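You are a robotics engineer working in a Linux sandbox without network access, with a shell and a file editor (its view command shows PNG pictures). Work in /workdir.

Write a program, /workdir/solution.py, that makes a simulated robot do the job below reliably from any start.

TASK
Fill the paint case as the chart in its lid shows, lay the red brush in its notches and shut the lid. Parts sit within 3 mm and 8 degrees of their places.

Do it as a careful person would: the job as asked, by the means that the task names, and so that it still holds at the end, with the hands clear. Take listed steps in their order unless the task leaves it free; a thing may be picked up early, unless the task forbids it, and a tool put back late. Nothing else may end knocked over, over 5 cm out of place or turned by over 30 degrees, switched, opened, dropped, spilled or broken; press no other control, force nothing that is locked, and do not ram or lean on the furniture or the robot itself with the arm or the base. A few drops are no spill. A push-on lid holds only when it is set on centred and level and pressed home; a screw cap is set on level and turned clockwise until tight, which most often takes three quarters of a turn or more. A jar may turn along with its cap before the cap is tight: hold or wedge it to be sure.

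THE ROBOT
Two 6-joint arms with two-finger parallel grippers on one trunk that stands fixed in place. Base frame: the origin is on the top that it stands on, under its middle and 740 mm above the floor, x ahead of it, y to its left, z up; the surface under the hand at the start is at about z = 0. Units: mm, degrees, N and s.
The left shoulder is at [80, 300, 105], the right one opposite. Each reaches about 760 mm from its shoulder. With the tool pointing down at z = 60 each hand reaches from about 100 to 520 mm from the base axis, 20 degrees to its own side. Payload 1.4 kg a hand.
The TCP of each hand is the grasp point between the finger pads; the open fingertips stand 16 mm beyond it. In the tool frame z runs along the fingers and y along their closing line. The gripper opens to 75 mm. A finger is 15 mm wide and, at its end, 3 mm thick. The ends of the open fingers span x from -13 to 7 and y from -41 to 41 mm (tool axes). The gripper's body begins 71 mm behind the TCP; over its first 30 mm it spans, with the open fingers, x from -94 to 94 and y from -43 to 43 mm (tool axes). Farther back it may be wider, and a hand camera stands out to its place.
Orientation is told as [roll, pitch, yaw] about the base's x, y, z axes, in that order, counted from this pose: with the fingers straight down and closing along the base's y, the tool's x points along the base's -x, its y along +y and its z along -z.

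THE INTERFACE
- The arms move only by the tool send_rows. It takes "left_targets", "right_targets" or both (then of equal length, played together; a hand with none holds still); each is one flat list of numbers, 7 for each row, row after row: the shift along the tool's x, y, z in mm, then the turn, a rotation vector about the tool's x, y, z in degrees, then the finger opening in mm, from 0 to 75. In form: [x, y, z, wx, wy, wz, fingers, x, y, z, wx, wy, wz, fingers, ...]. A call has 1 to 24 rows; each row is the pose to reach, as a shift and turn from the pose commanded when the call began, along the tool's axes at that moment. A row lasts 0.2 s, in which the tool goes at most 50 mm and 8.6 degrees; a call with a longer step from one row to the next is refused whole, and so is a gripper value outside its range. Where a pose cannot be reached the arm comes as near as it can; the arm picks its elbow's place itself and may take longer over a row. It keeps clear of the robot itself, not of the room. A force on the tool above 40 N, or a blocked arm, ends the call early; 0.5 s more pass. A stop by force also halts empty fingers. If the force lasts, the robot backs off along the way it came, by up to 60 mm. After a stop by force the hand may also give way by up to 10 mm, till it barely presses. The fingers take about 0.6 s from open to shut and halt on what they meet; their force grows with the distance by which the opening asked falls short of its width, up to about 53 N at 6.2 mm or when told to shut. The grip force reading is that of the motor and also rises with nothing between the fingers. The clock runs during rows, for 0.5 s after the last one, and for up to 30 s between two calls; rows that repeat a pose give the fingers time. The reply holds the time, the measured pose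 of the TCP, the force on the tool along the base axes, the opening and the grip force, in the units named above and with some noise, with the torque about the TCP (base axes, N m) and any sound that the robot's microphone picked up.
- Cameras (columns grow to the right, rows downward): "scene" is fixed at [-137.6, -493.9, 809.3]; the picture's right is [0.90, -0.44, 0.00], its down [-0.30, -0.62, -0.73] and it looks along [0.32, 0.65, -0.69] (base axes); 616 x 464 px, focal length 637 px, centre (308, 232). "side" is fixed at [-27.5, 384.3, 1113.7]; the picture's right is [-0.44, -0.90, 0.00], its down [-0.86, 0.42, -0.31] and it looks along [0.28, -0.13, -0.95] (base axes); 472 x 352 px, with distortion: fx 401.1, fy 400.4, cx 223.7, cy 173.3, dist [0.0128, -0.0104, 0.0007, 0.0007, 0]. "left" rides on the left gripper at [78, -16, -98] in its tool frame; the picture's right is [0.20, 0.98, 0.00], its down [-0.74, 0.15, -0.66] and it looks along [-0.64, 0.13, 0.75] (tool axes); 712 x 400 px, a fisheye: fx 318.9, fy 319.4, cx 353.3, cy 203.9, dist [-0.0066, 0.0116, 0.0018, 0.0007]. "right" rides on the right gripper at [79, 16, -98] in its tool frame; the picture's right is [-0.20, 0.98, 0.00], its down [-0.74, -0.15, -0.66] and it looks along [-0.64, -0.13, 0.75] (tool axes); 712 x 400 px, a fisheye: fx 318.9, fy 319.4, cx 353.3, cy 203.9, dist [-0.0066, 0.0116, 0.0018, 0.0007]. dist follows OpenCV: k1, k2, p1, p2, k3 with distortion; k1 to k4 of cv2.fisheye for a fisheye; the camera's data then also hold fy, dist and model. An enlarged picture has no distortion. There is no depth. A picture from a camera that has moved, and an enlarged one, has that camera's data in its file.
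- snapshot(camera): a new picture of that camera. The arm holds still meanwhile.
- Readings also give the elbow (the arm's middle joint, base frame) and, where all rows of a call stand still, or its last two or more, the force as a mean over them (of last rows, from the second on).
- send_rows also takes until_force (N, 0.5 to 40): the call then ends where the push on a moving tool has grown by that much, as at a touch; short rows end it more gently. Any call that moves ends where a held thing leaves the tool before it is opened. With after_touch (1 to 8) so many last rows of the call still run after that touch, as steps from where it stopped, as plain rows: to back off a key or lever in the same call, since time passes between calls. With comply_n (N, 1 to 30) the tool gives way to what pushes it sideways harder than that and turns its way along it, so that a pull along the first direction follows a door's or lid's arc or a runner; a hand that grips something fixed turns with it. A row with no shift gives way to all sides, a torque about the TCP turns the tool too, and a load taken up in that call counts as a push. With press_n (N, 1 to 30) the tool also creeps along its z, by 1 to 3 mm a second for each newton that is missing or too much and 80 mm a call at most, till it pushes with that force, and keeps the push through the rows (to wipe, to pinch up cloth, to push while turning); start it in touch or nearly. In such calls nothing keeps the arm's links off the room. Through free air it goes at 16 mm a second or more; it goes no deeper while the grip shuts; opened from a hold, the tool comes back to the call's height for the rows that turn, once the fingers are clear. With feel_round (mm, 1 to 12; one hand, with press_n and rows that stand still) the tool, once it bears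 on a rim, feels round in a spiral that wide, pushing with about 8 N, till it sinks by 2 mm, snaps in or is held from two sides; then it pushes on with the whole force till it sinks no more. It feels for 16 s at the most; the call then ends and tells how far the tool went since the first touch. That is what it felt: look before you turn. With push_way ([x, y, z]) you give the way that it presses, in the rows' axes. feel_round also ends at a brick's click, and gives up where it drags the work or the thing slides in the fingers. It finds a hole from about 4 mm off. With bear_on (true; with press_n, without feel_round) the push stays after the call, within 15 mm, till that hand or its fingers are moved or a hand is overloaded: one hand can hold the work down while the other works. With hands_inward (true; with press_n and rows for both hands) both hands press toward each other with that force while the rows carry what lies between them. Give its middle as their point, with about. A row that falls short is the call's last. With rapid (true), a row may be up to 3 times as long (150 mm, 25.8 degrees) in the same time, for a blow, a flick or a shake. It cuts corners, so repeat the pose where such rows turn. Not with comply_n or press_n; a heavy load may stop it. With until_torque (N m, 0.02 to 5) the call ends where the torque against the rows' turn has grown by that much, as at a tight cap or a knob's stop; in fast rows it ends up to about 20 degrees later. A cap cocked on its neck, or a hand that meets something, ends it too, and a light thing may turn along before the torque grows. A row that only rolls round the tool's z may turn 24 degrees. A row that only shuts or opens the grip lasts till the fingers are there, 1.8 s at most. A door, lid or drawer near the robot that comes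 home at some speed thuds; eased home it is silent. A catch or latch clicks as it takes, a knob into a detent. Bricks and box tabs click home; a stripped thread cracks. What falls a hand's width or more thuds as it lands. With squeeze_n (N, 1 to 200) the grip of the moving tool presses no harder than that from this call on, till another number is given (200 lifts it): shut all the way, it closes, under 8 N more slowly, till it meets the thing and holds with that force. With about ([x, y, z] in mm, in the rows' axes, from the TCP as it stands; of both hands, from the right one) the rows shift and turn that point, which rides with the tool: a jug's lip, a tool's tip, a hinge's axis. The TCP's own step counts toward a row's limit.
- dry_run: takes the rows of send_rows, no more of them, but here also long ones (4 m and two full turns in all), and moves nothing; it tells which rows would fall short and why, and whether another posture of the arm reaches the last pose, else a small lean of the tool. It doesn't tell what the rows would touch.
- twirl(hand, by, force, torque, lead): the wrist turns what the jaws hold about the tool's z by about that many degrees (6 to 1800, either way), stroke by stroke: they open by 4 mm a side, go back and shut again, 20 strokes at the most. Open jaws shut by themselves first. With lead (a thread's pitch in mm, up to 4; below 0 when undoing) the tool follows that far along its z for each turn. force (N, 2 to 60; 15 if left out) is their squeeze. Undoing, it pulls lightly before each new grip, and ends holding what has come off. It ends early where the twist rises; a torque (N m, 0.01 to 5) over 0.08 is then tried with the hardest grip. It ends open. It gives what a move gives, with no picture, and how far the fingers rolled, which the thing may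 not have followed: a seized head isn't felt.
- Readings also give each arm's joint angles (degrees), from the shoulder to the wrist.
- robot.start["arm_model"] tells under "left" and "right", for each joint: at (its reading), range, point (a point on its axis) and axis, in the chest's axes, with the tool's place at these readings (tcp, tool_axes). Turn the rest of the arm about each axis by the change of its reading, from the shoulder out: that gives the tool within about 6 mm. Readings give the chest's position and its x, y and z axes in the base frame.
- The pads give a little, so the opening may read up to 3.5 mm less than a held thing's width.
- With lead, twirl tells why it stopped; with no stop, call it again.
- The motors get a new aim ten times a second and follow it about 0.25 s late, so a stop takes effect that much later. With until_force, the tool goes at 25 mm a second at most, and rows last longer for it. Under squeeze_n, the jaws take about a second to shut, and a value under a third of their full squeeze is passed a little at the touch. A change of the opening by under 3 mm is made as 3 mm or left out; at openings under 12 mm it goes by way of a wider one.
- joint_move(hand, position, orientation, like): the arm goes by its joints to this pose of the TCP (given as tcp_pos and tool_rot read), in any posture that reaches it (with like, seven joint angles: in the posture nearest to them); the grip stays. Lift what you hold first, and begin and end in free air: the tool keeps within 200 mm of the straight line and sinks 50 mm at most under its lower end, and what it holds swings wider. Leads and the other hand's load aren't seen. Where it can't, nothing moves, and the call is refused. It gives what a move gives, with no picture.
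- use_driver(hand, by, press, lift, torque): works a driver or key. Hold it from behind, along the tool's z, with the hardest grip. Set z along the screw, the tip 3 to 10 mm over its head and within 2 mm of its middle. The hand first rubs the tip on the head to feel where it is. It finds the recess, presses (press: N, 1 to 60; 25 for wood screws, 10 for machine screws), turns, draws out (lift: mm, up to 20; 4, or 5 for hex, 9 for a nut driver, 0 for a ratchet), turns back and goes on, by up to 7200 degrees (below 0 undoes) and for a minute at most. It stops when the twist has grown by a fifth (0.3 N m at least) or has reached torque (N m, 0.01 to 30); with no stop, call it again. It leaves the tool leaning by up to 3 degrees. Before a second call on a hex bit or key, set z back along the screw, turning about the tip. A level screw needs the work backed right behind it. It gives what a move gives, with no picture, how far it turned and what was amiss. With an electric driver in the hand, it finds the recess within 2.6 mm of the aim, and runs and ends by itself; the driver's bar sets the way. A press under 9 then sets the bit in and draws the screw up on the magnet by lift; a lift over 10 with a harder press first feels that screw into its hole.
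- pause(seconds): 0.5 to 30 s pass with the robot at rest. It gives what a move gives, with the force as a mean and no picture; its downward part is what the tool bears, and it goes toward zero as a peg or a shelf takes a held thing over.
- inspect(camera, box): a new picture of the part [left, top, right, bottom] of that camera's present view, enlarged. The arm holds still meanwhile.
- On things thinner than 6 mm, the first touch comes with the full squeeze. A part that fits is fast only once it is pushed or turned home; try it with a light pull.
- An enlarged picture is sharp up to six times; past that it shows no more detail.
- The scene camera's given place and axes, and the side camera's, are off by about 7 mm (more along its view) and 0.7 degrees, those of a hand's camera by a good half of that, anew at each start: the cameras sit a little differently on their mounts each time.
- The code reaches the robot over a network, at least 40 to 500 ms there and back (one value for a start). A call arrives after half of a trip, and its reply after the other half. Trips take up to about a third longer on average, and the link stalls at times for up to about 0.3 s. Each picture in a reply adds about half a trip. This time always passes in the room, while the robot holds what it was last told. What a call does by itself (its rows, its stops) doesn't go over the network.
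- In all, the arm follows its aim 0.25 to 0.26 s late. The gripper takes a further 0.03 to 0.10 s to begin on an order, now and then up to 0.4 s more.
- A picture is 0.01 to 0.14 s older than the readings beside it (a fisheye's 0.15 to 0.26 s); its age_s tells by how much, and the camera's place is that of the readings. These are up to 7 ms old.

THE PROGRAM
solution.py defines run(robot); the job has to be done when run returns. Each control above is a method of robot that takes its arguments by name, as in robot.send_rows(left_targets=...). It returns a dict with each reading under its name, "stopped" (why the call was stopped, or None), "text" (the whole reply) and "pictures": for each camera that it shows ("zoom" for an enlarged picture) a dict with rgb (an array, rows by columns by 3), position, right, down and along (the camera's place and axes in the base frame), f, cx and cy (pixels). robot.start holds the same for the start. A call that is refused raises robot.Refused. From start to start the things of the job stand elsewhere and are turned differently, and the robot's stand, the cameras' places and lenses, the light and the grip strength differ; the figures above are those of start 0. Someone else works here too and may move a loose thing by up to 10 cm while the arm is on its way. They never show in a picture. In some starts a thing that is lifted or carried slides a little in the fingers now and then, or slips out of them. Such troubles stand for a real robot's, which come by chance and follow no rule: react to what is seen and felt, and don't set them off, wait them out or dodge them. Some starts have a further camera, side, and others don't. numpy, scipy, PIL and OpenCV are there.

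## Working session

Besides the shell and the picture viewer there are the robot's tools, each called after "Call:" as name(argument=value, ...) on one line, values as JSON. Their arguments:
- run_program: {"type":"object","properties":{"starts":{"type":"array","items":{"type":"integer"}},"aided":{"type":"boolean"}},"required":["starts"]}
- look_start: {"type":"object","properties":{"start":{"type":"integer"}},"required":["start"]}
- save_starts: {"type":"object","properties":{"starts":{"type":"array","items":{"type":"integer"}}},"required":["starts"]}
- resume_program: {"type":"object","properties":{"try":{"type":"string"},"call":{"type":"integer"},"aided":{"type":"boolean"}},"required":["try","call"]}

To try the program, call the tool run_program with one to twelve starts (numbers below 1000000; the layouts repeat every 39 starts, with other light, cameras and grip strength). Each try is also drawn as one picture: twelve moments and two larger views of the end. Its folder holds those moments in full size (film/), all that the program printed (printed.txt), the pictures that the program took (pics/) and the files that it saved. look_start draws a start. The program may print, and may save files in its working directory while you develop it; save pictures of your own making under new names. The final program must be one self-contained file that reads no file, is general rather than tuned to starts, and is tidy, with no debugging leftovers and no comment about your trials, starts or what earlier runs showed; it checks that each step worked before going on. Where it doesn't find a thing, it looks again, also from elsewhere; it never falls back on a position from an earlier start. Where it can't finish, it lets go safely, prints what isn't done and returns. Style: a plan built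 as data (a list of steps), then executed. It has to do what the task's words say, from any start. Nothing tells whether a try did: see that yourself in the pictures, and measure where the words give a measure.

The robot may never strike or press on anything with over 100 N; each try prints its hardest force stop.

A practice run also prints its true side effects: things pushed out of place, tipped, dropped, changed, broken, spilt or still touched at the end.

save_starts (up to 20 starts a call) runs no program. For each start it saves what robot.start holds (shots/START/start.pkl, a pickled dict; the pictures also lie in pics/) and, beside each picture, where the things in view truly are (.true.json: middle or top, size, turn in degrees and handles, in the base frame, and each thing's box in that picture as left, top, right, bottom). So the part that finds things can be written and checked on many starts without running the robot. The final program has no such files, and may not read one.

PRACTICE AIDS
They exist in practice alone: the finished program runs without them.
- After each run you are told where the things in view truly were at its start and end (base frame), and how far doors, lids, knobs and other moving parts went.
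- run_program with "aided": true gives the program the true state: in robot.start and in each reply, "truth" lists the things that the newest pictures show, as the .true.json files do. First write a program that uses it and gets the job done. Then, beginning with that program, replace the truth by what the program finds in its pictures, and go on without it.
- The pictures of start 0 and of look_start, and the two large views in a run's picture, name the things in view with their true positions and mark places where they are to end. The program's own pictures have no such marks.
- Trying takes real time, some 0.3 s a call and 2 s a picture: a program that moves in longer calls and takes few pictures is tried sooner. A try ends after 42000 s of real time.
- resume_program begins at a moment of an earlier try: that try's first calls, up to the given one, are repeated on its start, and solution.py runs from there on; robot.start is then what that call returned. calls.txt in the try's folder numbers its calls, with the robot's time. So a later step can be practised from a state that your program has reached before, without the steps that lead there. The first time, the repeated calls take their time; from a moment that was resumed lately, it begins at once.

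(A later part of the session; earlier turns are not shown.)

```bash
cd /workdir; ls; ls src dev runs; wc -l src/*.py
```

```text
dev
pics
runs
shots
solution.py
src
start0
view
dev:
an_servo.py
base.py
build.sh
cal_case.py
cal_case2.py
cal_finger.py
cal_finger2.py
cal_pan.py
cal_pan2.py
casefit0.py
exp_common.py
exp_data.py
exp_ins.py
exp_lid.py
exp_pick.py
exp_servo.py
exp_world.py
feas.py
fit6.pkl
gridview.py
kin0.py
lib.py
logmont.py
mont.py
pan11.pkl
plot_layouts.py
summ.py

runs:
002_start1
004_start14
005_start14
006_start14
007_start12
008_start14
009_start6
010_start9
011_start9
012_start9
013_start9
014_start25
014_start37

src:
10_geometry.py
20_space.py
30_picture.py
40_models.py
50_arm.py
  303 src/10_geometry.py
  136 src/20_space.py
  252 src/30_picture.py
   85 src/40_models.py
  141 src/50_arm.py
  917 total
```

```bash
cd /workdir; cat src/10_geometry.py src/20_space.py
```

```text
import itertools
from dataclasses import dataclass, field
from functools import cached_property

import cv2
import numpy as np
from scipy import ndimage
from scipy.optimize import least_squares, linear_sum_assignment
from scipy.spatial.transform import Rotation

# ---------------------------------------------------------------------------
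# Frames
# ---------------------------------------------------------------------------

TOOL_DOWN = np.diag([-1.0, 1.0, -1.0])


def rot(axis, degrees):
    """Rotation matrices about a base axis (0, 1, 2); degrees may be an array."""
    a = np.radians(np.asarray(degrees, float))
    i, j = (axis + 1) % 3, (axis + 2) % 3
    m = np.zeros(a.shape + (3, 3))
    m[..., axis, axis] = 1
    m[..., i, i] = m[..., j, j] = np.cos(a)
    m[..., j, i] = np.sin(a)
    m[..., i, j] = -np.sin(a)
    return m


def frame(r=np.eye(3), p=(0, 0, 0)):
    r, p = np.asarray(r, float), np.asarray(p, float)
    t = np.zeros(np.broadcast_shapes(r.shape[:-2], p.shape[:-1]) + (4, 4))
    t[..., :3, :3], t[..., :3, 3], t[..., 3, 3] = r, p, 1
    return t


def shift(x=0.0, y=0.0, z=0.0):
    return frame(p=(x, y, z))


def flat(x, y, yaw, z=0.0):
    return frame(rot(2, yaw), (x, y, z))


def inv(t):
    r = np.swapaxes(t[..., :3, :3], -1, -2)
    return frame(r, -(r @ t[..., :3, 3:])[..., 0])


def apply(t, points):
    return np.asarray(points, float) @ np.swapaxes(t[..., :3, :3], -1, -2) + (
        t[:3, 3] if t.ndim == 2 else t[..., None, :3, 3])


def to_vector(t):
    """Shift (mm) and rotation vector (degrees) of a frame."""
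    return np.concatenate([t[..., :3, 3], Rotation.from_matrix(t[..., :3, :3]).as_rotvec(degrees=True)], -1)


def from_vector(v):
    v = np.asarray(v, float)
    return frame(Rotation.from_rotvec(v[..., 3:], degrees=True).as_matrix(), v[..., :3])


def between(a, b, fractions):
    return a @ from_vector(np.outer(fractions, to_vector(inv(a) @ b)))


def yaw_of(t):
    return np.degrees(np.arctan2(t[..., 1, 0], t[..., 0, 0]))


def tilt_of(t):
    return np.degrees(np.arccos(np.clip(t[..., 2, 2], -1, 1)))


def level(t, z=0.0):
    return flat(t[0, 3], t[1, 3], yaw_of(t), z)


def wrap(degrees, period=360.0):
    return (degrees + period / 2) % period - period / 2


def norm(v):
    return np.linalg.norm(v, axis=-1)


def unit(v):
    return v / np.maximum(norm(v), 1e-9)[..., None]


def line(a, b, step):
    a, b = np.asarray(a, float), np.asarray(b, float)
    return np.linspace(a, b, max(2, int(np.ceil(norm(b - a) / step)) + 1))


def loop(half_x, half_y, z, step):
    """Points round a rectangle."""
    corners = np.array([(-half_x, -half_y, z), (half_x, -half_y, z), (half_x, half_y, z), (-half_x, half_y, z)])
    sides = [line(a, b, step) for a, b in zip(corners, np.roll(corners, -1, 0))]
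    return np.vstack([(side[1:] + side[:-1]) / 2 for side in sides])


def grid(*axes):
    return np.stack(np.meshgrid(*axes, indexing="ij"), -1).reshape(-1, len(axes)).astype(float)


# ---------------------------------------------------------------------------
# The things of the job (mm). The case's x runs along its hinge, its y toward it.
# ---------------------------------------------------------------------------

PAN = np.array([24.0, 36.0, 15.0])
CASE_HALF = (122.0, 80.0)
TRAY_Z, FLOOR_Z = 9.0, 4.0
TRAY = (115.0, -40.0, 73.0)
WELL_HALF = (12.5, 18.5)
PAINT_HALF, PAINT_Z, PAN_ROUND = (10.66, 16.66), (14.05, 14.5), 0.9
WELLS = [(35.0 * (column - 2.5), y) for y in (42.0, -14.0) for column in range(6)]
NOTCH_X, NOTCH_Y, NOTCH_TOP = 40.0, -57.0, 18.0
HINGE = (0.0, 82.0, 12.0)
LID_LENGTH, LID_THICK, LID_OPEN = 162.0, 24.0, 112.0
LEAFLET_HALF, LEAFLET_SLANT, LEAFLET_LEAN, LEAFLET_DEPTH = 210.0, 297.0, 27.0, 193.0


def lid_frame(case, angle):
    """Origin on the hinge; shut, the lid lies along -y and above z = 0."""
    return case @ frame(rot(0, -angle), HINGE)


# ---------------------------------------------------------------------------
# The arms
# ---------------------------------------------------------------------------

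SIDE = {"left": 1.0, "right": -1.0}
UPPER_ARM, FOREARM, WRIST_LINK = 264.0, (245.0, 60.0), 74.0
WRIST_IN_TOOL = np.array([-44.0, 0.0, -166.3])
FLANGE = np.array([[0.0, 0.0, 1.0], [0.0, 1.0, 0.0], [-1.0, 0.0, 0.0]])
JOINT_LOW = np.array([-140.0, -80.0, 14.0, -88.0, -88.0, -118.0])
JOINT_HIGH = np.array([140.0, 118.0, 175.0, 88.0, 88.0, 118.0])
TIP_Z, TIP_FRONT, TIP_BACK = 16.0, 6.5, -4.5


def arm_base(side):
    return np.array([60.0, 300.0 * SIDE[side], 105.0])


def joints_of(side, tool):
    """Joint angles (swing, shoulder, elbow, wrist pitch, wrist yaw, roll) for tool frames."""
    r = tool[..., :3, :3]
    w = tool[..., :3, 3] + r @ WRIST_IN_TOOL - arm_base(side)
    swing = np.degrees(np.arctan2(w[..., 1], w[..., 0]))
    m = rot(2, -swing) @ r @ FLANGE.T
    yaw = np.degrees(np.arcsin(np.clip(m[..., 1, 0], -1, 1)))
    pitch = np.degrees(np.arctan2(-m[..., 2, 0], m[..., 0, 0]))
    m = rot(2, -yaw) @ rot(1, -pitch) @ m
    roll = np.degrees(np.arctan2(m[..., 2, 1], m[..., 1, 1]))
    out = np.hypot(w[..., 0], w[..., 1]) - 20 - WRIST_LINK * np.cos(np.radians(pitch))
    up = w[..., 2] + WRIST_LINK * np.sin(np.radians(pitch))
    span = np.hypot(out, up)
    cosine = (UPPER_ARM ** 2 + span ** 2 - np.hypot(*FOREARM) ** 2) / (2 * UPPER_ARM * span)
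    shoulder = np.arctan2(out, up) - np.arccos(np.clip(cosine, -1, 1))
    fore = np.degrees(np.arctan2(UPPER_ARM * np.cos(shoulder) - up, out - UPPER_ARM * np.sin(shoulder))
                      + np.arctan2(FOREARM[1], FOREARM[0]))
    shoulder = np.degrees(shoulder)
    elbow = fore - shoulder + 90 - 300 * np.maximum(cosine - 1, 0)
    return np.stack([swing, shoulder, elbow, pitch - fore, yaw, roll], -1)


def links_of(side, q):
    """Frames of the upper arm, the forearm, the wrist and the tool."""
    upper = frame(rot(2, q[..., 0]), arm_base(side)) @ frame(rot(1, q[..., 1]), (20, 0, 0))
    fore = upper @ frame(rot(1, q[..., 2] - 90), (0, 0, UPPER_ARM))
    wrist = fore @ frame(rot(1, q[..., 3]), (FOREARM[0], 0, FOREARM[1]))
    tool = wrist @ frame(rot(2, q[..., 4]) @ rot(0, q[..., 5]) @ FLANGE, (WRIST_LINK, 0, 0))
    return upper, fore, wrist, tool @ shift(*-WRIST_IN_TOOL)


def joint_room(q):
    return np.minimum(q - JOINT_LOW, JOINT_HIGH - q).min(-1)


def balls(points, radius):
    points = np.asarray(points, float).reshape(-1, 3)
    return np.column_stack([points, np.full(len(points), float(radius))])


LINK_BALLS = (
    balls(line((0, 0, 90), (0, 0, UPPER_ARM), 45), 44),
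    np.vstack([balls((0, 0, 40), 50), balls(line((50, 0, 60), (200, 0, 60), 40), 38),
               balls((FOREARM[0], 0, FOREARM[1]), 50)]),
    np.vstack([balls([(45, 0, 0), (74, 0, 0)], 40), balls([(72, 0, 50), (72, 0, 78)], 43)]),
)
# A finger's sections: z, its front and back x, and its thickness there.
FINGER = np.array([(15.5, 6.8, -5, 2.2), (6, 7, -12.5, 4), (-4, 7, -20.5, 6), (-15, 7.5, -30, 8.5), (-27, 11, -50, 14),
                   (-37, 13, -72, 18), (-45, 14, -96, 22), (-58, 15, -96, 26), (-70, 15, -96, 26)], float)
FINGER_POINTS = np.vstack([line((front, y, z), (back, y, z), 6 if z > 0 else 22)
                           for z, front, back, thick in FINGER for y in ((0, thick) if z > -20 else (thick,))])


def hand_balls(side, opening):
    fingers = [(FINGER_POINTS + (0, opening / 2, 0)) * (1, s, 1) for s in (1, -1)]
    camera = np.array([86.0, -17.0 * SIDE[side], -106.0])
    return np.vstack([
        balls(fingers, 0),
        balls(grid((-82, -44, -6), (-32, 0, 32), (-68,)), 15),
        balls((-84, 0, -88), 20),
        balls(line((-44, 0, -85), (-44, 0, -160), 25), 32),
        balls(line((0, camera[1] / 3, -108), camera, 18), 9),
        balls(camera, 21),
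    ])


def arm_balls(side, q, opening, load=None):
    """Centres and radii of balls that enclose the arm; load is more balls in the tool frame."""
    hand = hand_balls(side, opening)
    parts = LINK_BALLS + (hand if load is None else np.vstack([hand, load]),)
    centres = [apply(t, part[:, :3]) for t, part in zip(links_of(side, q), parts)]
    return np.concatenate(centres, -2), np.concatenate([part[:, 3] for part in parts])


# ---------------------------------------------------------------------------
# Obstacles
# ---------------------------------------------------------------------------

@dataclass
class Box:
    pose: np.ndarray
    half: np.ndarray
    pad: float = 0.0

    def distance(self, points):
        d = np.abs(apply(inv(self.pose), points)) - self.half
        return norm(np.maximum(d, 0)) + np.minimum(d.max(-1), 0) - self.pad

    def blocks(self, points, eye):
        """Whether the box stands between the points and the eye."""
        start, end = apply(inv(self.pose), points), apply(inv(self.pose), eye)
        way = np.where(np.abs(end - start) < 1e-9, 1e-9, end - start)
        reach = (self.half + self.pad) * np.sign(way)
        enters, leaves = ((-reach - start) / way).max(-1), ((reach - start) / way).min(-1)
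        return (enters < leaves) & (leaves > 0) & (enters < 1)

    def corners(self):
        return apply(self.pose, grid(*[(-1, 1)] * 3) * (self.half + self.pad))


@dataclass
class Rod:
    a: np.ndarray
    b: np.ndarray
    radius: float

    def distance(self, points):
        axis = np.subtract(self.b, self.a)
        along = np.clip((points - self.a) @ axis / (axis @ axis), 0, 1)
        return norm(points - self.a - along[..., None] * axis) - self.radius


def block(pose, low, high, pad=0.0):
    low, high = np.array(low, float), np.array(high, float)
    return Box(pose @ shift(*(low + high) / 2), (high - low) / 2, pad)


def in_sight(points, eye, boxes):
    seen = np.ones(np.shape(points)[:-1], bool)
    for box in boxes:
        seen = seen & ~box.blocks(points, eye)
    return seen


def pan_block(pose, pad=0.0):
    return block(pose, PAN * (-0.5, -0.5, 0), PAN * (0.5, 0.5, 1), pad)


def case_blocks(case):
    (x, y), (side, front, back) = CASE_HALF, TRAY
    return [block(case, (-x, front, 0), (x, y, TRAY_Z)), block(case, (-x, -y, 0), (x, front, FLOOR_Z)),
            block(case, (-x, -y, 0), (x, -back, TRAY_Z)),
            block(case, (-x, -y, 0), (-side, y, TRAY_Z)), block(case, (side, -y, 0), (x, y, TRAY_Z))]


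def notch_blocks(case):
    return [block(case, (x - 4, -73, 0), (x + 4, -40, NOTCH_TOP)) for x in (-NOTCH_X, NOTCH_X)]


def lid_blocks(case, angle):
    lid = lid_frame(case, angle)
    return [block(lid, (-CASE_HALF[0], -LID_LENGTH, 0), (CASE_HALF[0], 0, LID_THICK)),
            block(lid, (-20, -LID_LENGTH - 10, 2), (20, -LID_LENGTH, 20))]


def leaflet_blocks(foot, pad):
    """foot lies in the middle of the sheet's lower edge, with y pointing to its back."""
    sheet = foot @ frame(rot(0, -LEAFLET_LEAN))
    return [block(sheet, (-LEAFLET_HALF, 0, 0), (LEAFLET_HALF, 40, LEAFLET_SLANT), pad),
            block(foot, (-LEAFLET_HALF, 90, 0), (LEAFLET_HALF, LEAFLET_DEPTH, 170), pad),
            block(foot, (-LEAFLET_HALF, 10, 0), (LEAFLET_HALF, LEAFLET_DEPTH, 12), pad)]


TRUNK = [Rod((0, 0, -20), (0, 0, 8), 52), Rod((0, 0, 30), (0, 0, 70), 38), Rod((0, 0, 90), (-190, 0, 635), 20)] + [
    Rod((60, y, 0), (70, y, 105), 46) for y in (-300, 300)] + [
    block(flat(60, y, 0), (-40, -102, 0), (40, 102, 6)) for y in (-300, 300)]


class Space:
    """The room that one arm has among a set of obstacles, and ways through it."""

    LOW = 45.0
    TRAVEL_GAP = 12.0
    WEIGHTS = np.array([6.0, 1.0, 1.0, 2.0, 3.0, 3.0])

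    def __init__(self, side, obstacles, opening, load=None, other=None):
        self.side, self.opening, self.load, self.other = side, opening, load, other
        self.low = [o for o in obstacles if self._top(o) < self.LOW]
        self.tall = [o for o in obstacles if self._top(o) >= self.LOW]

    @staticmethod
    def _top(o):
        if isinstance(o, Box):
            return o.pose[2, 3] + np.abs(o.pose[2, :3]) @ o.half + o.pad
        return max(o.a[2], o.b[2]) + o.radius

    def gaps(self, tools):
        """Clearance (mm, 30 at most) for each tool frame; -99 where the joints don't reach."""
        tools = np.asarray(tools).reshape(-1, 4, 4)
        q = joints_of(self.side, tools)
        reached = joint_room(q) > 1.5
        result = np.full(len(tools), -99.0)
        if not reached.any():
            return result
        centres, radii = arm_balls(self.side, q[reached], self.opening, self.load)
        lever = norm(centres - apply(tools[reached], [(0, 0, TIP_Z)]))
        radii = radii + 0.045 * np.clip(lever - 20, 0, 300)
        gap = np.minimum(centres[..., 2] - radii, 30.0)
        low = centres[..., 2] - radii < self.LOW + 30
        gap[low] = np.minimum(gap[low], self._distance(self.low, centres[low]) - radii[low])
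        gap = np.minimum(gap, self._distance(self.tall, centres) - radii)
        outer = len(LINK_BALLS[0]) + len(LINK_BALLS[1]) - 1
        gap[:, outer:] = np.minimum(gap[:, outer:], self._distance(TRUNK, centres[:, outer:]) - radii[:, outer:])
        own = Rod(arm_base(self.side), arm_base(self.side) + (0, 0, 60), 50)
        gap[:, outer:] = np.minimum(gap[:, outer:], own.distance(centres[:, outer:]) - radii[:, outer:])
        if self.other is not None:
            near = self.other[0][norm(self.other[0][:, :2] - arm_base(self.side)[:2]) < 900]
            sizes = self.other[1][norm(self.other[0][:, :2] - arm_base(self.side)[:2]) < 900]
            squared = (centres ** 2).sum(-1)[..., None] + (near ** 2).sum(-1) - 2 * centres @ near.T
            gap = np.minimum(gap, (np.sqrt(np.maximum(squared, 0)) - sizes).min(-1) - radii)
        result[reached] = gap.min(-1)
        return result

    @staticmethod
    def _distance(obstacles, points):
        d = np.full(points.shape[:-1], 999.0)
        for o in obstacles:
            d = np.minimum(d, o.distance(points))
        return d

    def coordinates(self, tool):
        """Bearing, radius and height about the arm's base; heading off the bearing, pitch and lean."""
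        x, y = tool[:2, 3] - arm_base(self.side)[:2]
        bearing = np.degrees(np.arctan2(y, x))
        lean, pitch, yaw = Rotation.from_matrix(tool[:3, :3] @ TOOL_DOWN).as_euler("xyz", degrees=True)
        return np.array([bearing, np.hypot(x, y), tool[2, 3], wrap(yaw - bearing), pitch, lean])

    def tools(self, c):
        c = np.asarray(c, float)
        bearing = np.radians(c[..., 0])
        x, y = arm_base(self.side)[:2]
        place = np.stack([x + c[..., 1] * np.cos(bearing), y + c[..., 1] * np.sin(bearing), c[..., 2]], -1)
        return frame(rot(2, c[..., 0] + c[..., 3]) @ rot(1, c[..., 4]) @ rot(0, c[..., 5]) @ TOOL_DOWN, place)

    def length(self, a, b):
        return norm((b - a) * self.WEIGHTS)

    def steps(self, a, b, step=10.0):
        return np.linspace(a, b, int(self.length(a, b) / step) + 2)

    def way(self, start, goal, rng):
        """Tool frames of a clear way from start to goal, or None. A loaded hand keeps its tilt and stays low."""
        ends = np.array([self.coordinates(start), self.coordinates(goal)])
        end_gaps = np.minimum(self.gaps(np.array([start, goal])), self.TRAVEL_GAP) - 1.0
        if end_gaps[1] < -8:
            return None

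        def free(c):
            need = np.minimum(self.TRAVEL_GAP, (end_gaps + 0.06 * self.length(c[:, None], ends)).min(-1))
            if end_gaps[0] < -50:
                need = np.where(self.length(c, ends[0]) < 30, -100, np.maximum(need, 0))
            return self.gaps(self.tools(c)) >= need

        def clear(a, b):
            return free(self.steps(a, b)).all()

        corners = [ends[0], ends[1]] if clear(*ends) else self._search(ends, free, rng)
        if corners is None:
            return None
        for _ in range(30 if len(corners) > 2 else 0):
            dense = np.vstack([self.steps(a, b, 30)[:-1] for a, b in zip(corners, corners[1:])] + [corners[-1]])
            owner = np.concatenate([[k] * (len(self.steps(a, b, 30)) - 1)
                                    for k, (a, b) in enumerate(zip(corners, corners[1:]))] + [[len(corners) - 1]])
            i, j = sorted(rng.integers(len(dense), size=2))
            if owner[j] > owner[i] and clear(dense[i], dense[j]):
                corners = corners[:owner[i] + 1] + [dense[i], dense[j]] + corners[owner[j] + 1:]
        return self.tools(np.vstack([self.steps(a, b, 15)[1:] for a, b in zip(corners, corners[1:])]))

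    def _search(self, ends, free, rng):
        """Grow a tree from either end until the two meet."""
        trees = [[(ends[0], None)], [(ends[1], None)]]

        def grow(tree, target):
            k = int(np.argmin(self.length(np.array([c for c, _ in tree]), target)))
            steps = self.steps(tree[k][0], target)
            ok = free(steps)
            n = len(ok) if ok.all() else int(np.argmin(ok))
            for c in [*steps[6:n - 1:8], *(steps[n - 1:n] if n > 1 else [])]:
                tree.append((c, k))
                k = len(tree) - 1
            return k, ok.all()

        def branch(tree, k):
            return [] if k is None else branch(tree, tree[k][1]) + [tree[k][0]]

        low, high = ends.min(0), ends.max(0)
        for attempt in range(400):
            width = min(1.0, 0.25 + attempt / 80)
            loose = width if self.load is None else max(0.0, width - 0.6)
            below = np.array([25, 60 + 200 * width, 0, 60 * width, 45 * loose, 30 * loose])
            above = np.array([25, 120 * width, 30 + 200 * (width if self.load is None else width ** 2),
                              60 * width, 15 * loose, 30 * loose])
            targets = rng.uniform(np.maximum(low - below, (-150, 110, 0, -125, -70, -70)), high + above, (12, 6))
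            targets = targets[free(targets)]
            if len(targets):
                first = attempt % 2
                i, _ = grow(trees[first], targets[0])
                j, met = grow(trees[1 - first], trees[first][i][0])
                if met:
                    corners = branch(trees[first], i) + branch(trees[1 - first], j)[::-1]
                    return corners[::-1] if first else corners
        return None
```

```bash
cd /workdir; cat src/30_picture.py src/40_models.py
```

```text
# ---------------------------------------------------------------------------
# Pictures
# ---------------------------------------------------------------------------

TABLE_TINT = np.exp([-0.12, 0.0, -0.22])
GREEN, WOOD, WHITE, OTHER, RED = range(5)


def ramp(value, zero, one):
    return np.clip((value - zero) / (one - zero), 0, 1)


def tints(rgb):
    """Greenness and warmth of colours: the sum and the difference of log(G/B) and log(G/R)."""
    r, g, b = np.moveaxis(np.log(rgb + 3), -1, 0)
    return 2 * g - r - b, r - b


def table_gain(rgb, fallback):
    """Channel gains that give the table top its known tint, which takes the camera's colour cast out."""
    pixels = cv2.blur(rgb, (3, 3))[::4, ::4].reshape(-1, 3)
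    green, warm = tints(pixels)
    table = (np.abs(green - 0.33) < 0.07) & (np.abs(warm - 0.1) < 0.22) & (pixels[:, 1] > 50)
    if table.mean() < 0.1:
        return fallback
    return (TABLE_TINT / np.median(pixels[table] / pixels[table, 1:2], 0)).astype(np.float32)


class Picture:
    """An image with its lens; pose is the camera's frame (x right, y down, z along the view)."""

    def __init__(self, data, gain=np.ones(3, np.float32)):
        rgb = np.asarray(data["rgb"], np.float32)
        self.gain = table_gain(rgb, gain)
        self.rgb = rgb * self.gain
        self.size = np.array(self.rgb.shape[1::-1])
        self.focal = np.array([data["f"], data.get("fy", data["f"])], float)
        self.centre = np.array([data["cx"], data["cy"]], float) - 0.5
        self.model, self.dist = data.get("model"), data.get("dist")
        axes = np.column_stack([data["right"], data["down"], data["along"]])
        self.pose = frame(Rotation.from_matrix(axes).as_matrix(), data["position"])
        self.hidden = np.zeros(self.rgb.shape[:2], np.uint8)

    @cached_property
    def kinds(self):
        """For each pixel, from 0 to 1: how much it looks like the table, wood, white, not the table, red."""
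        rgb = cv2.GaussianBlur(self.rgb, (0, 0), 0.8)
        green, warm = tints(rgb)
        table = ramp(np.abs(green - 0.34), 0.17, 0.1) * ramp(np.abs(warm - 0.1), 0.36, 0.24)
        wood = ramp(warm, 0.42, 0.6) * ramp(warm, 2.0, 1.6) * ramp(green, -0.35, -0.2) * ramp(green, 0.6, 0.4)
        white = ramp(np.abs(green), 0.22, 0.14) * ramp(np.abs(warm - 0.12), 0.5, 0.35) * ramp(rgb[..., 1], 50, 75)
        red = ramp(green, -0.4, -0.7) * ramp(warm, 0.5, 0.8)
        return np.stack([table, wood, white, 1 - table, red])

    def project(self, points):
        """Pixels of points given in the camera's frame; points behind it land far outside."""
        depth = points[..., 2:]
        xy = points[..., :2] / np.maximum(depth, 1e-3)
        if self.model == "fisheye":
            r = norm(xy)[..., None] + 1e-9
            a = np.arctan(r)
            xy = xy / r * a * (1 + sum(k * a ** (2 * n + 2) for n, k in enumerate(self.dist)))
            depth = np.where(a < 1.13, depth, -1)
        elif self.model == "radial":
            r = np.minimum(norm(xy)[..., None], 1.0)
            xy = xy * (1 + self.dist[0] * r ** 2 + self.dist[1] * r ** 4)
        return np.where(depth > 1, np.clip(xy * self.focal + self.centre, -2e4, 2e4), -2e4)

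    def pixels(self, points):
        return self.project(apply(inv(self.pose), points))

    def rays(self, pixels):
        """Directions in the camera's frame."""
        xy = (np.asarray(pixels, float) - self.centre) / self.focal
        if self.model == "fisheye":
            r = norm(xy)[..., None] + 1e-9
            a = r
            for _ in range(4):
                a = r / (1 + sum(k * a ** (2 * n + 2) for n, k in enumerate(self.dist)))
            xy = xy / r * np.tan(np.minimum(a, 1.5))
        return np.concatenate([xy, np.ones(xy.shape[:-1] + (1,))], -1)

    def on_plane(self, pixels, z):
        d = self.rays(pixels) @ self.pose[:3, :3].T
        return self.pose[:3, 3] + d * ((z - self.pose[2, 3]) / np.minimum(d[..., 2:], -1e-3))

    def shows(self, pixels, border=2):
        inside = ((pixels >= border) & (pixels < self.size - 1 - border)).all(-1)
        at = np.where(inside[..., None], pixels, 0).astype(int)
        return inside & (self.hidden[at[..., 1], at[..., 0]] == 0)

    def sample(self, pixels, image=None):
        image = self.rgb if image is None else image
        at = np.asarray(pixels, np.float32).reshape(-1, 2)
        padded = np.zeros((len(at) // 1024 * 1024 + 1024, 2), np.float32)
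        padded[:len(at)] = at
        values = cv2.remap(image, padded.reshape(-1, 1024, 2), None, cv2.INTER_LINEAR, borderMode=cv2.BORDER_REPLICATE)
        return values.reshape((-1,) + image.shape[2:])[:len(at)].reshape(np.shape(pixels)[:-1] + image.shape[2:])

    def hide(self, points, grow=0):
        """Mark what a convex body covers as hidden; its points are given in the camera's frame."""
        pixels = self.project(points[points[:, 2] > 12])
        pixels = pixels[(np.abs(pixels) < 1.9e4).all(1)]
        if len(pixels) > 2:
            hull = cv2.convexHull(np.round(pixels).astype(np.int32))
            cv2.fillConvexPoly(self.hidden, hull, 1)
            if grow:
                cv2.polylines(self.hidden, [hull], True, 1, 2 * int(np.ceil(grow)))

    def eye(self, pose):
        """The camera's place in the frame of a thing."""
        return (inv(pose) @ self.pose)[..., :3, 3]


# ---------------------------------------------------------------------------
# Rough search: a thing is a set of marks, rows of point, kind, gain if it matches and loss if not
# ---------------------------------------------------------------------------

def marks(points, kind, gain=1.0, loss=1.0):
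    points = np.asarray(points, float).reshape(-1, 3)
    return np.hstack([points, np.tile((kind, gain, loss), (len(points), 1))])


def likeness(picture, poses, thing, solids=()):
    """For each pose in the base frame: the marks' score, and the most that those in view could score."""
    pixels = picture.project(apply(inv(picture.pose) @ poses, thing[:, :3]))
    shown = picture.shows(pixels, 0) & in_sight(thing[:, :3], picture.eye(poses)[..., None, :], solids)
    at = np.where(shown[..., None], pixels + 0.5, 0).astype(int)
    match = picture.kinds[thing[:, 3].astype(int), at[..., 1], at[..., 0]]
    return (shown * (match * (thing[:, 4] + thing[:, 5]) - thing[:, 5])).sum(-1), shown @ thing[:, 4]


def moves(reach, step, turn, turn_step):
    """Level shifts and turns that fill a disc and a fan."""
    def both_ways(limit, stride):
        return stride * np.arange(-int(limit / stride), int(limit / stride) + 1)
    x, y, yaw = grid(both_ways(reach, step), both_ways(reach, step), both_ways(turn, turn_step)).T
    return frame(rot(2, yaw), np.column_stack([x, y, 0 * x]))[np.hypot(x, y) <= 1.2 * reach]


def seek(score, guess, stages, keep=1):
    """Search round the guess in ever finer stages of moves; the best poses, best first."""
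    poses = guess.reshape(-1, 4, 4)
    for stage in stages:
        poses = (poses[:, None] @ stage).reshape(-1, 4, 4)
        values = np.concatenate([score(poses[k:k + 2000]) for k in range(0, len(poses), 2000)])
        stride = np.diff(np.unique(np.round(stage[:, 0, 3], 3)), append=np.inf)[0]
        best = []
        while len(best) < keep and values.max() > -np.inf:
            best.append(poses[values.argmax()])
            alike = np.abs(wrap(yaw_of(poses) - yaw_of(best[-1]))) < 25
            values[alike & (norm(poses[:, :2, 3] - best[-1][:2, 3]) < 2.5 * stride)] = -np.inf
        poses = np.array(best)
    return poses


# ---------------------------------------------------------------------------
# Fine fit: a thing is a set of edges, rows of point, direction, outward direction and kind
# ---------------------------------------------------------------------------

ANY_EDGE, WHITE_ENDS, WHITE_BEGINS, WOOD_ENDS, DARK_ENDS = range(5)
EDGE_COLOURS = np.array([(0, 0, 0), (0.4, 0, -1.0), (0.25, 0.4, 0.35), (-0.8, 0.8, 0), (0.3, 0.4, 0.3)], np.float32)


def edge_points(a, b, outward, step, kind):
    """Rows along a straight edge, short of its ends."""
    a, b = np.asarray(a, float), np.asarray(b, float)
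    count = max(2, int(round(norm(b - a) / step)))
    points = a + np.outer((np.arange(count) + 1.0) / (count + 1), b - a)
    return np.hstack([points, np.tile(np.r_[unit(b - a), outward, kind], (count, 1))])


def outline(low, high, radius, eye, step, kind):
    """Edges along the silhouette of a box with rounded edges."""
    centre, half = np.add(high, low) / 2, np.subtract(high, low) / 2 - radius
    rows = [np.zeros((0, 10))]
    for axis in range(3):
        along, first, second = np.roll(np.eye(3), -axis, 0)
        for u, v in itertools.product((first, -first), (second, -second)):
            middle = centre + (u + v) * half
            if ((eye - middle) @ u > radius) != ((eye - middle) @ v > radius) and half[axis] > step:
                outward = unit(np.cross(along, eye - middle))
                outward *= np.sign(outward @ (u + v))
                middle = middle + radius * outward
                rows.append(edge_points(middle - along * half, middle + along * half, outward, step, kind))
    return np.vstack(rows)


def find_edges(picture, pose, edges, reach):
    """Search across the edges of a thing (pose: thing to camera). Gives pixels, normals and weights."""
    at = picture.project(apply(pose, edges[:, :3]))
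    along = unit(picture.project(apply(pose, edges[:, :3] + 0.3 * edges[:, 3:6])) - at)
    outward = picture.project(apply(pose, edges[:, :3] + 0.3 * edges[:, 6:9])) - at
    normal = along[:, ::-1] * (-1, 1)
    normal *= np.sign((normal * outward).sum(1))[:, None]
    offsets = np.arange(-np.ceil(reach) - 3, np.ceil(reach) + 3.1, 0.5)
    across = at[:, None] + offsets[:, None] * normal[:, None]
    values = sum(picture.sample(across + k * along[:, None]) for k in (-1.5, 0, 1.5)) / 3
    slope = ndimage.gaussian_filter1d(values, 2.0, axis=1, order=1)
    kind = edges[:, 9].astype(int)
    strength = (slope * EDGE_COLOURS[kind][:, None]).sum(2)
    size = norm(slope) / 2
    strength = np.where((kind == ANY_EDGE)[:, None] | (kind == WHITE_BEGINS)[:, None] & (strength > 0), size, strength)
    inner = strength[:, 1:-1]
    peak = (inner >= strength[:, :-2]) & (inner > strength[:, 2:]) & (np.abs(offsets[1:-1]) <= reach + 0.5)
    score = np.where(peak, inner * np.exp(-0.5 * (offsets[1:-1] / reach) ** 2), 0)
    k, rows = score.argmax(1) + 1, np.arange(len(edges))
    left, middle, right = strength[rows, k - 1], strength[rows, k], strength[rows, k + 1]
    nudge = np.clip(0.5 * (left - right) / np.minimum(left - 2 * middle + right, -1e-6), -1, 1)
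    found = at + (offsets[k] + 0.5 * nudge)[:, None] * normal
    weight = ramp(middle / (values.max((1, 2)) + 20), 0.005, 0.015) * (score.max(1) > 0)
    return found, normal, np.where(picture.shows(at, 4), weight * picture.shows(found, 4), np.nan)


@dataclass
class Fit:
    pose: np.ndarray
    found: float = 0.0
    shown: int = 0
    covariance: np.ndarray = None

    @property
    def share(self):
        return self.found / max(self.shown, 1)


def fit_edges(picture, guess, edges_from, reaches, spread, prior=None):
    """Move a thing (base frame) till its edges lie on the picture's, held to the prior within the spread."""
    pose = inv(picture.pose) @ guess
    prior = pose if prior is None else inv(picture.pose) @ prior
    stiffness = np.diag(1 / np.square(spread))
    probes = from_vector(np.eye(6) * 0.01)
    for reach in reaches:
        edges = edges_from(inv(pose)[:3, 3])
        found, normal, weight = find_edges(picture, pose, edges, reach)
        shown = ~np.isnan(weight)
        points, found, normal, weight = edges[shown, :3], found[shown], normal[shown], weight[shown]
        scale = max(0.7, reach / 2.5)

        def misses(p):
            return ((picture.project(apply(p, points)) - found) * normal).sum(-1)

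        for _ in range(3):
            miss = misses(pose)
            slopes = (misses(pose @ probes) - miss).T / 0.01
            w = weight / (1 + (miss / scale) ** 2) ** 2 / scale ** 2
            information = slopes.T @ (slopes * w[:, None]) + stiffness
            pull = slopes.T @ (w * miss) + stiffness @ to_vector(inv(prior) @ pose)
            pose = pose @ from_vector(-np.linalg.solve(information, pull))
    return Fit(picture.pose @ pose, weight @ (np.abs(misses(pose)) < 1.2), len(points), np.linalg.inv(information))


# ---------------------------------------------------------------------------
# How the things look
# ---------------------------------------------------------------------------

HERE = np.eye(4)
PAN_MARKS = np.vstack([
    marks(grid((-8, 0, 8), (-14, -5, 5, 14), (15.2,)), OTHER),
    marks([loop(12.1, 18.1, z, 10) for z in (3, 10)], WHITE),
    marks([loop(16, 22, z, 12) for z in (0, 15)], GREEN, 0.4, 0.4)])
PAN_SOLID = [pan_block(HERE)]


def pan_edges(eye):
    x, y = PAINT_HALF
    return np.vstack([outline((-x, -y, PAINT_Z[0]), (x, y, PAINT_Z[1]), 0.0, eye, 1.5, WHITE_BEGINS),
                      outline((-PAN[0] / 2, -PAN[1] / 2, 0), (PAN[0] / 2, PAN[1] / 2, PAINT_Z[0]), PAN_ROUND,
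                              eye, 1.5, ANY_EDGE)])


def seated_blocks(filled, pad):
    return [pan_block(shift(*WELLS[k], FLOOR_Z), pad) for k in filled]


def well_edges(x, y):
    """The upper edges of a well's four walls."""
    half = np.r_[WELL_HALF, 0]
    rows = []
    for inward in np.array([(1, 0, 0), (-1, 0, 0), (0, 1, 0), (0, -1, 0)]):
        middle, along = (x, y, TRAY_Z) - inward * half, np.cross(inward, (0, 0, 1)) * half
        rows.append(edge_points(middle - along, middle + along, inward, 4, WHITE_ENDS))
    return np.vstack(rows)


WELL_EDGES = [well_edges(*well) for well in WELLS]


def case_edges(filled, eye):
    """The edges of the white tray and the case's outline, as far as the eye sees them."""
    rows = []
    for k in set(range(len(WELLS))) - set(filled):
        top, foot = WELL_EDGES[k].copy(), WELL_EDGES[k].copy()
        top[:, 2] -= 0.15 * (((eye - top[:, :3]) * top[:, 6:9]).sum(1) > 0)
        foot[:, 2] = FLOOR_Z
        mouth = foot[:, :3] + (eye - foot[:, :3]) * (TRAY_Z - FLOOR_Z) / (eye[2] - FLOOR_Z)
        rows += [top, foot[(np.abs(mouth[:, :2] - WELLS[k]) < np.subtract(WELL_HALF, 0.8)).all(1)]]
    side, front, back = TRAY
    rows += [edge_points((s * side, front, TRAY_Z), (s * side, back, TRAY_Z), (s, 0, 0), 4, WHITE_ENDS) for s in (-1, 1)]
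    rows.append(edge_points((-side, back, TRAY_Z), (side, back, TRAY_Z), (0, 1, 0), 4, WHITE_ENDS))
    z = FLOOR_Z if eye[1] < front else TRAY_Z
    rows.append(edge_points((-side, front, z), (side, front, z), (0, -1, 0), 4, WHITE_ENDS))
    rim = outline((-CASE_HALF[0], -CASE_HALF[1], TRAY_Z - 11), (*CASE_HALF, TRAY_Z + 0.5), 1.0, eye, 8, WOOD_ENDS)
    edges = np.vstack(rows + [rim[rim[:, 1] < CASE_HALF[1] - 5]])
    covers = seated_blocks(filled, 1.5) + [Box(b.pose, b.half, 1.5) for b in notch_blocks(HERE)]
    return edges[in_sight(edges[:, :3], eye, covers + lid_blocks(HERE, LID_OPEN))]


def finger_edges(opening):
    """The outline of the open fingers' ends as the hand's camera sees it."""
    rows = []
    for s in (1, -1):
        inner = s * opening / 2
        rows += [edge_points((6.8, inner + s * 2.0, 15), (6.8, inner + s * 7.4, -12), (1, s, 0), 1.5, DARK_ENDS),
                 edge_points((-5.3, inner, 15), (-26.5, inner, -11.5), (-1, -s, 0), 2, DARK_ENDS),
                 edge_points((4, inner, 15.5), (-5, inner, 15.2), (0, -s, 0), 1, DARK_ENDS),
                 edge_points((6.8, inner + s * 1.1, 14.7), (6.8, inner + s * 2.1, 14.7), (1, 0, 1), 0.2, DARK_ENDS)]
    return np.vstack(rows)


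CASE_SOLID = [block(HERE, (-CASE_HALF[0], -CASE_HALF[1], 0), (*CASE_HALF, TRAY_Z - 1))]


def tray_marks(filled):
    """Marks on the tray, in its empty wells and on the wood round it, and on the table outside."""
    side, front, back = TRAY
    bars = [(35.0 * k + 1.5 * np.sign(k) * (abs(k) == 3), y, TRAY_Z) for k in range(-3, 4) for y in (-24, -4, 32, 52)]
    bands = grid(np.linspace(-105, 105, 13), (-36.5, 14, 67), (TRAY_Z,))
    wells = [(x + dx, y + dy, TRAY_Z - 1) for k, (x, y) in enumerate(WELLS) if k not in filled
             for dx, dy in grid((-6, 6), (-11, 11))]
    channel = grid((-100, -75, -55, -20, 0, 20, 55, 75, 100), (-52, -66), (TRAY_Z - 1,))
    outside = loop(CASE_HALF[0] + 16, CASE_HALF[1] + 16, 0, 25)
    return np.vstack([marks(bars, WHITE), marks(bands, WHITE), marks(wells, WOOD), marks(channel, WOOD),
                      marks(loop(side + 3.5, back + 3.5, TRAY_Z, 25), WOOD),
                      marks(outside[outside[:, 1] < CASE_HALF[1]], GREEN, 0.4, 0.8)])
```

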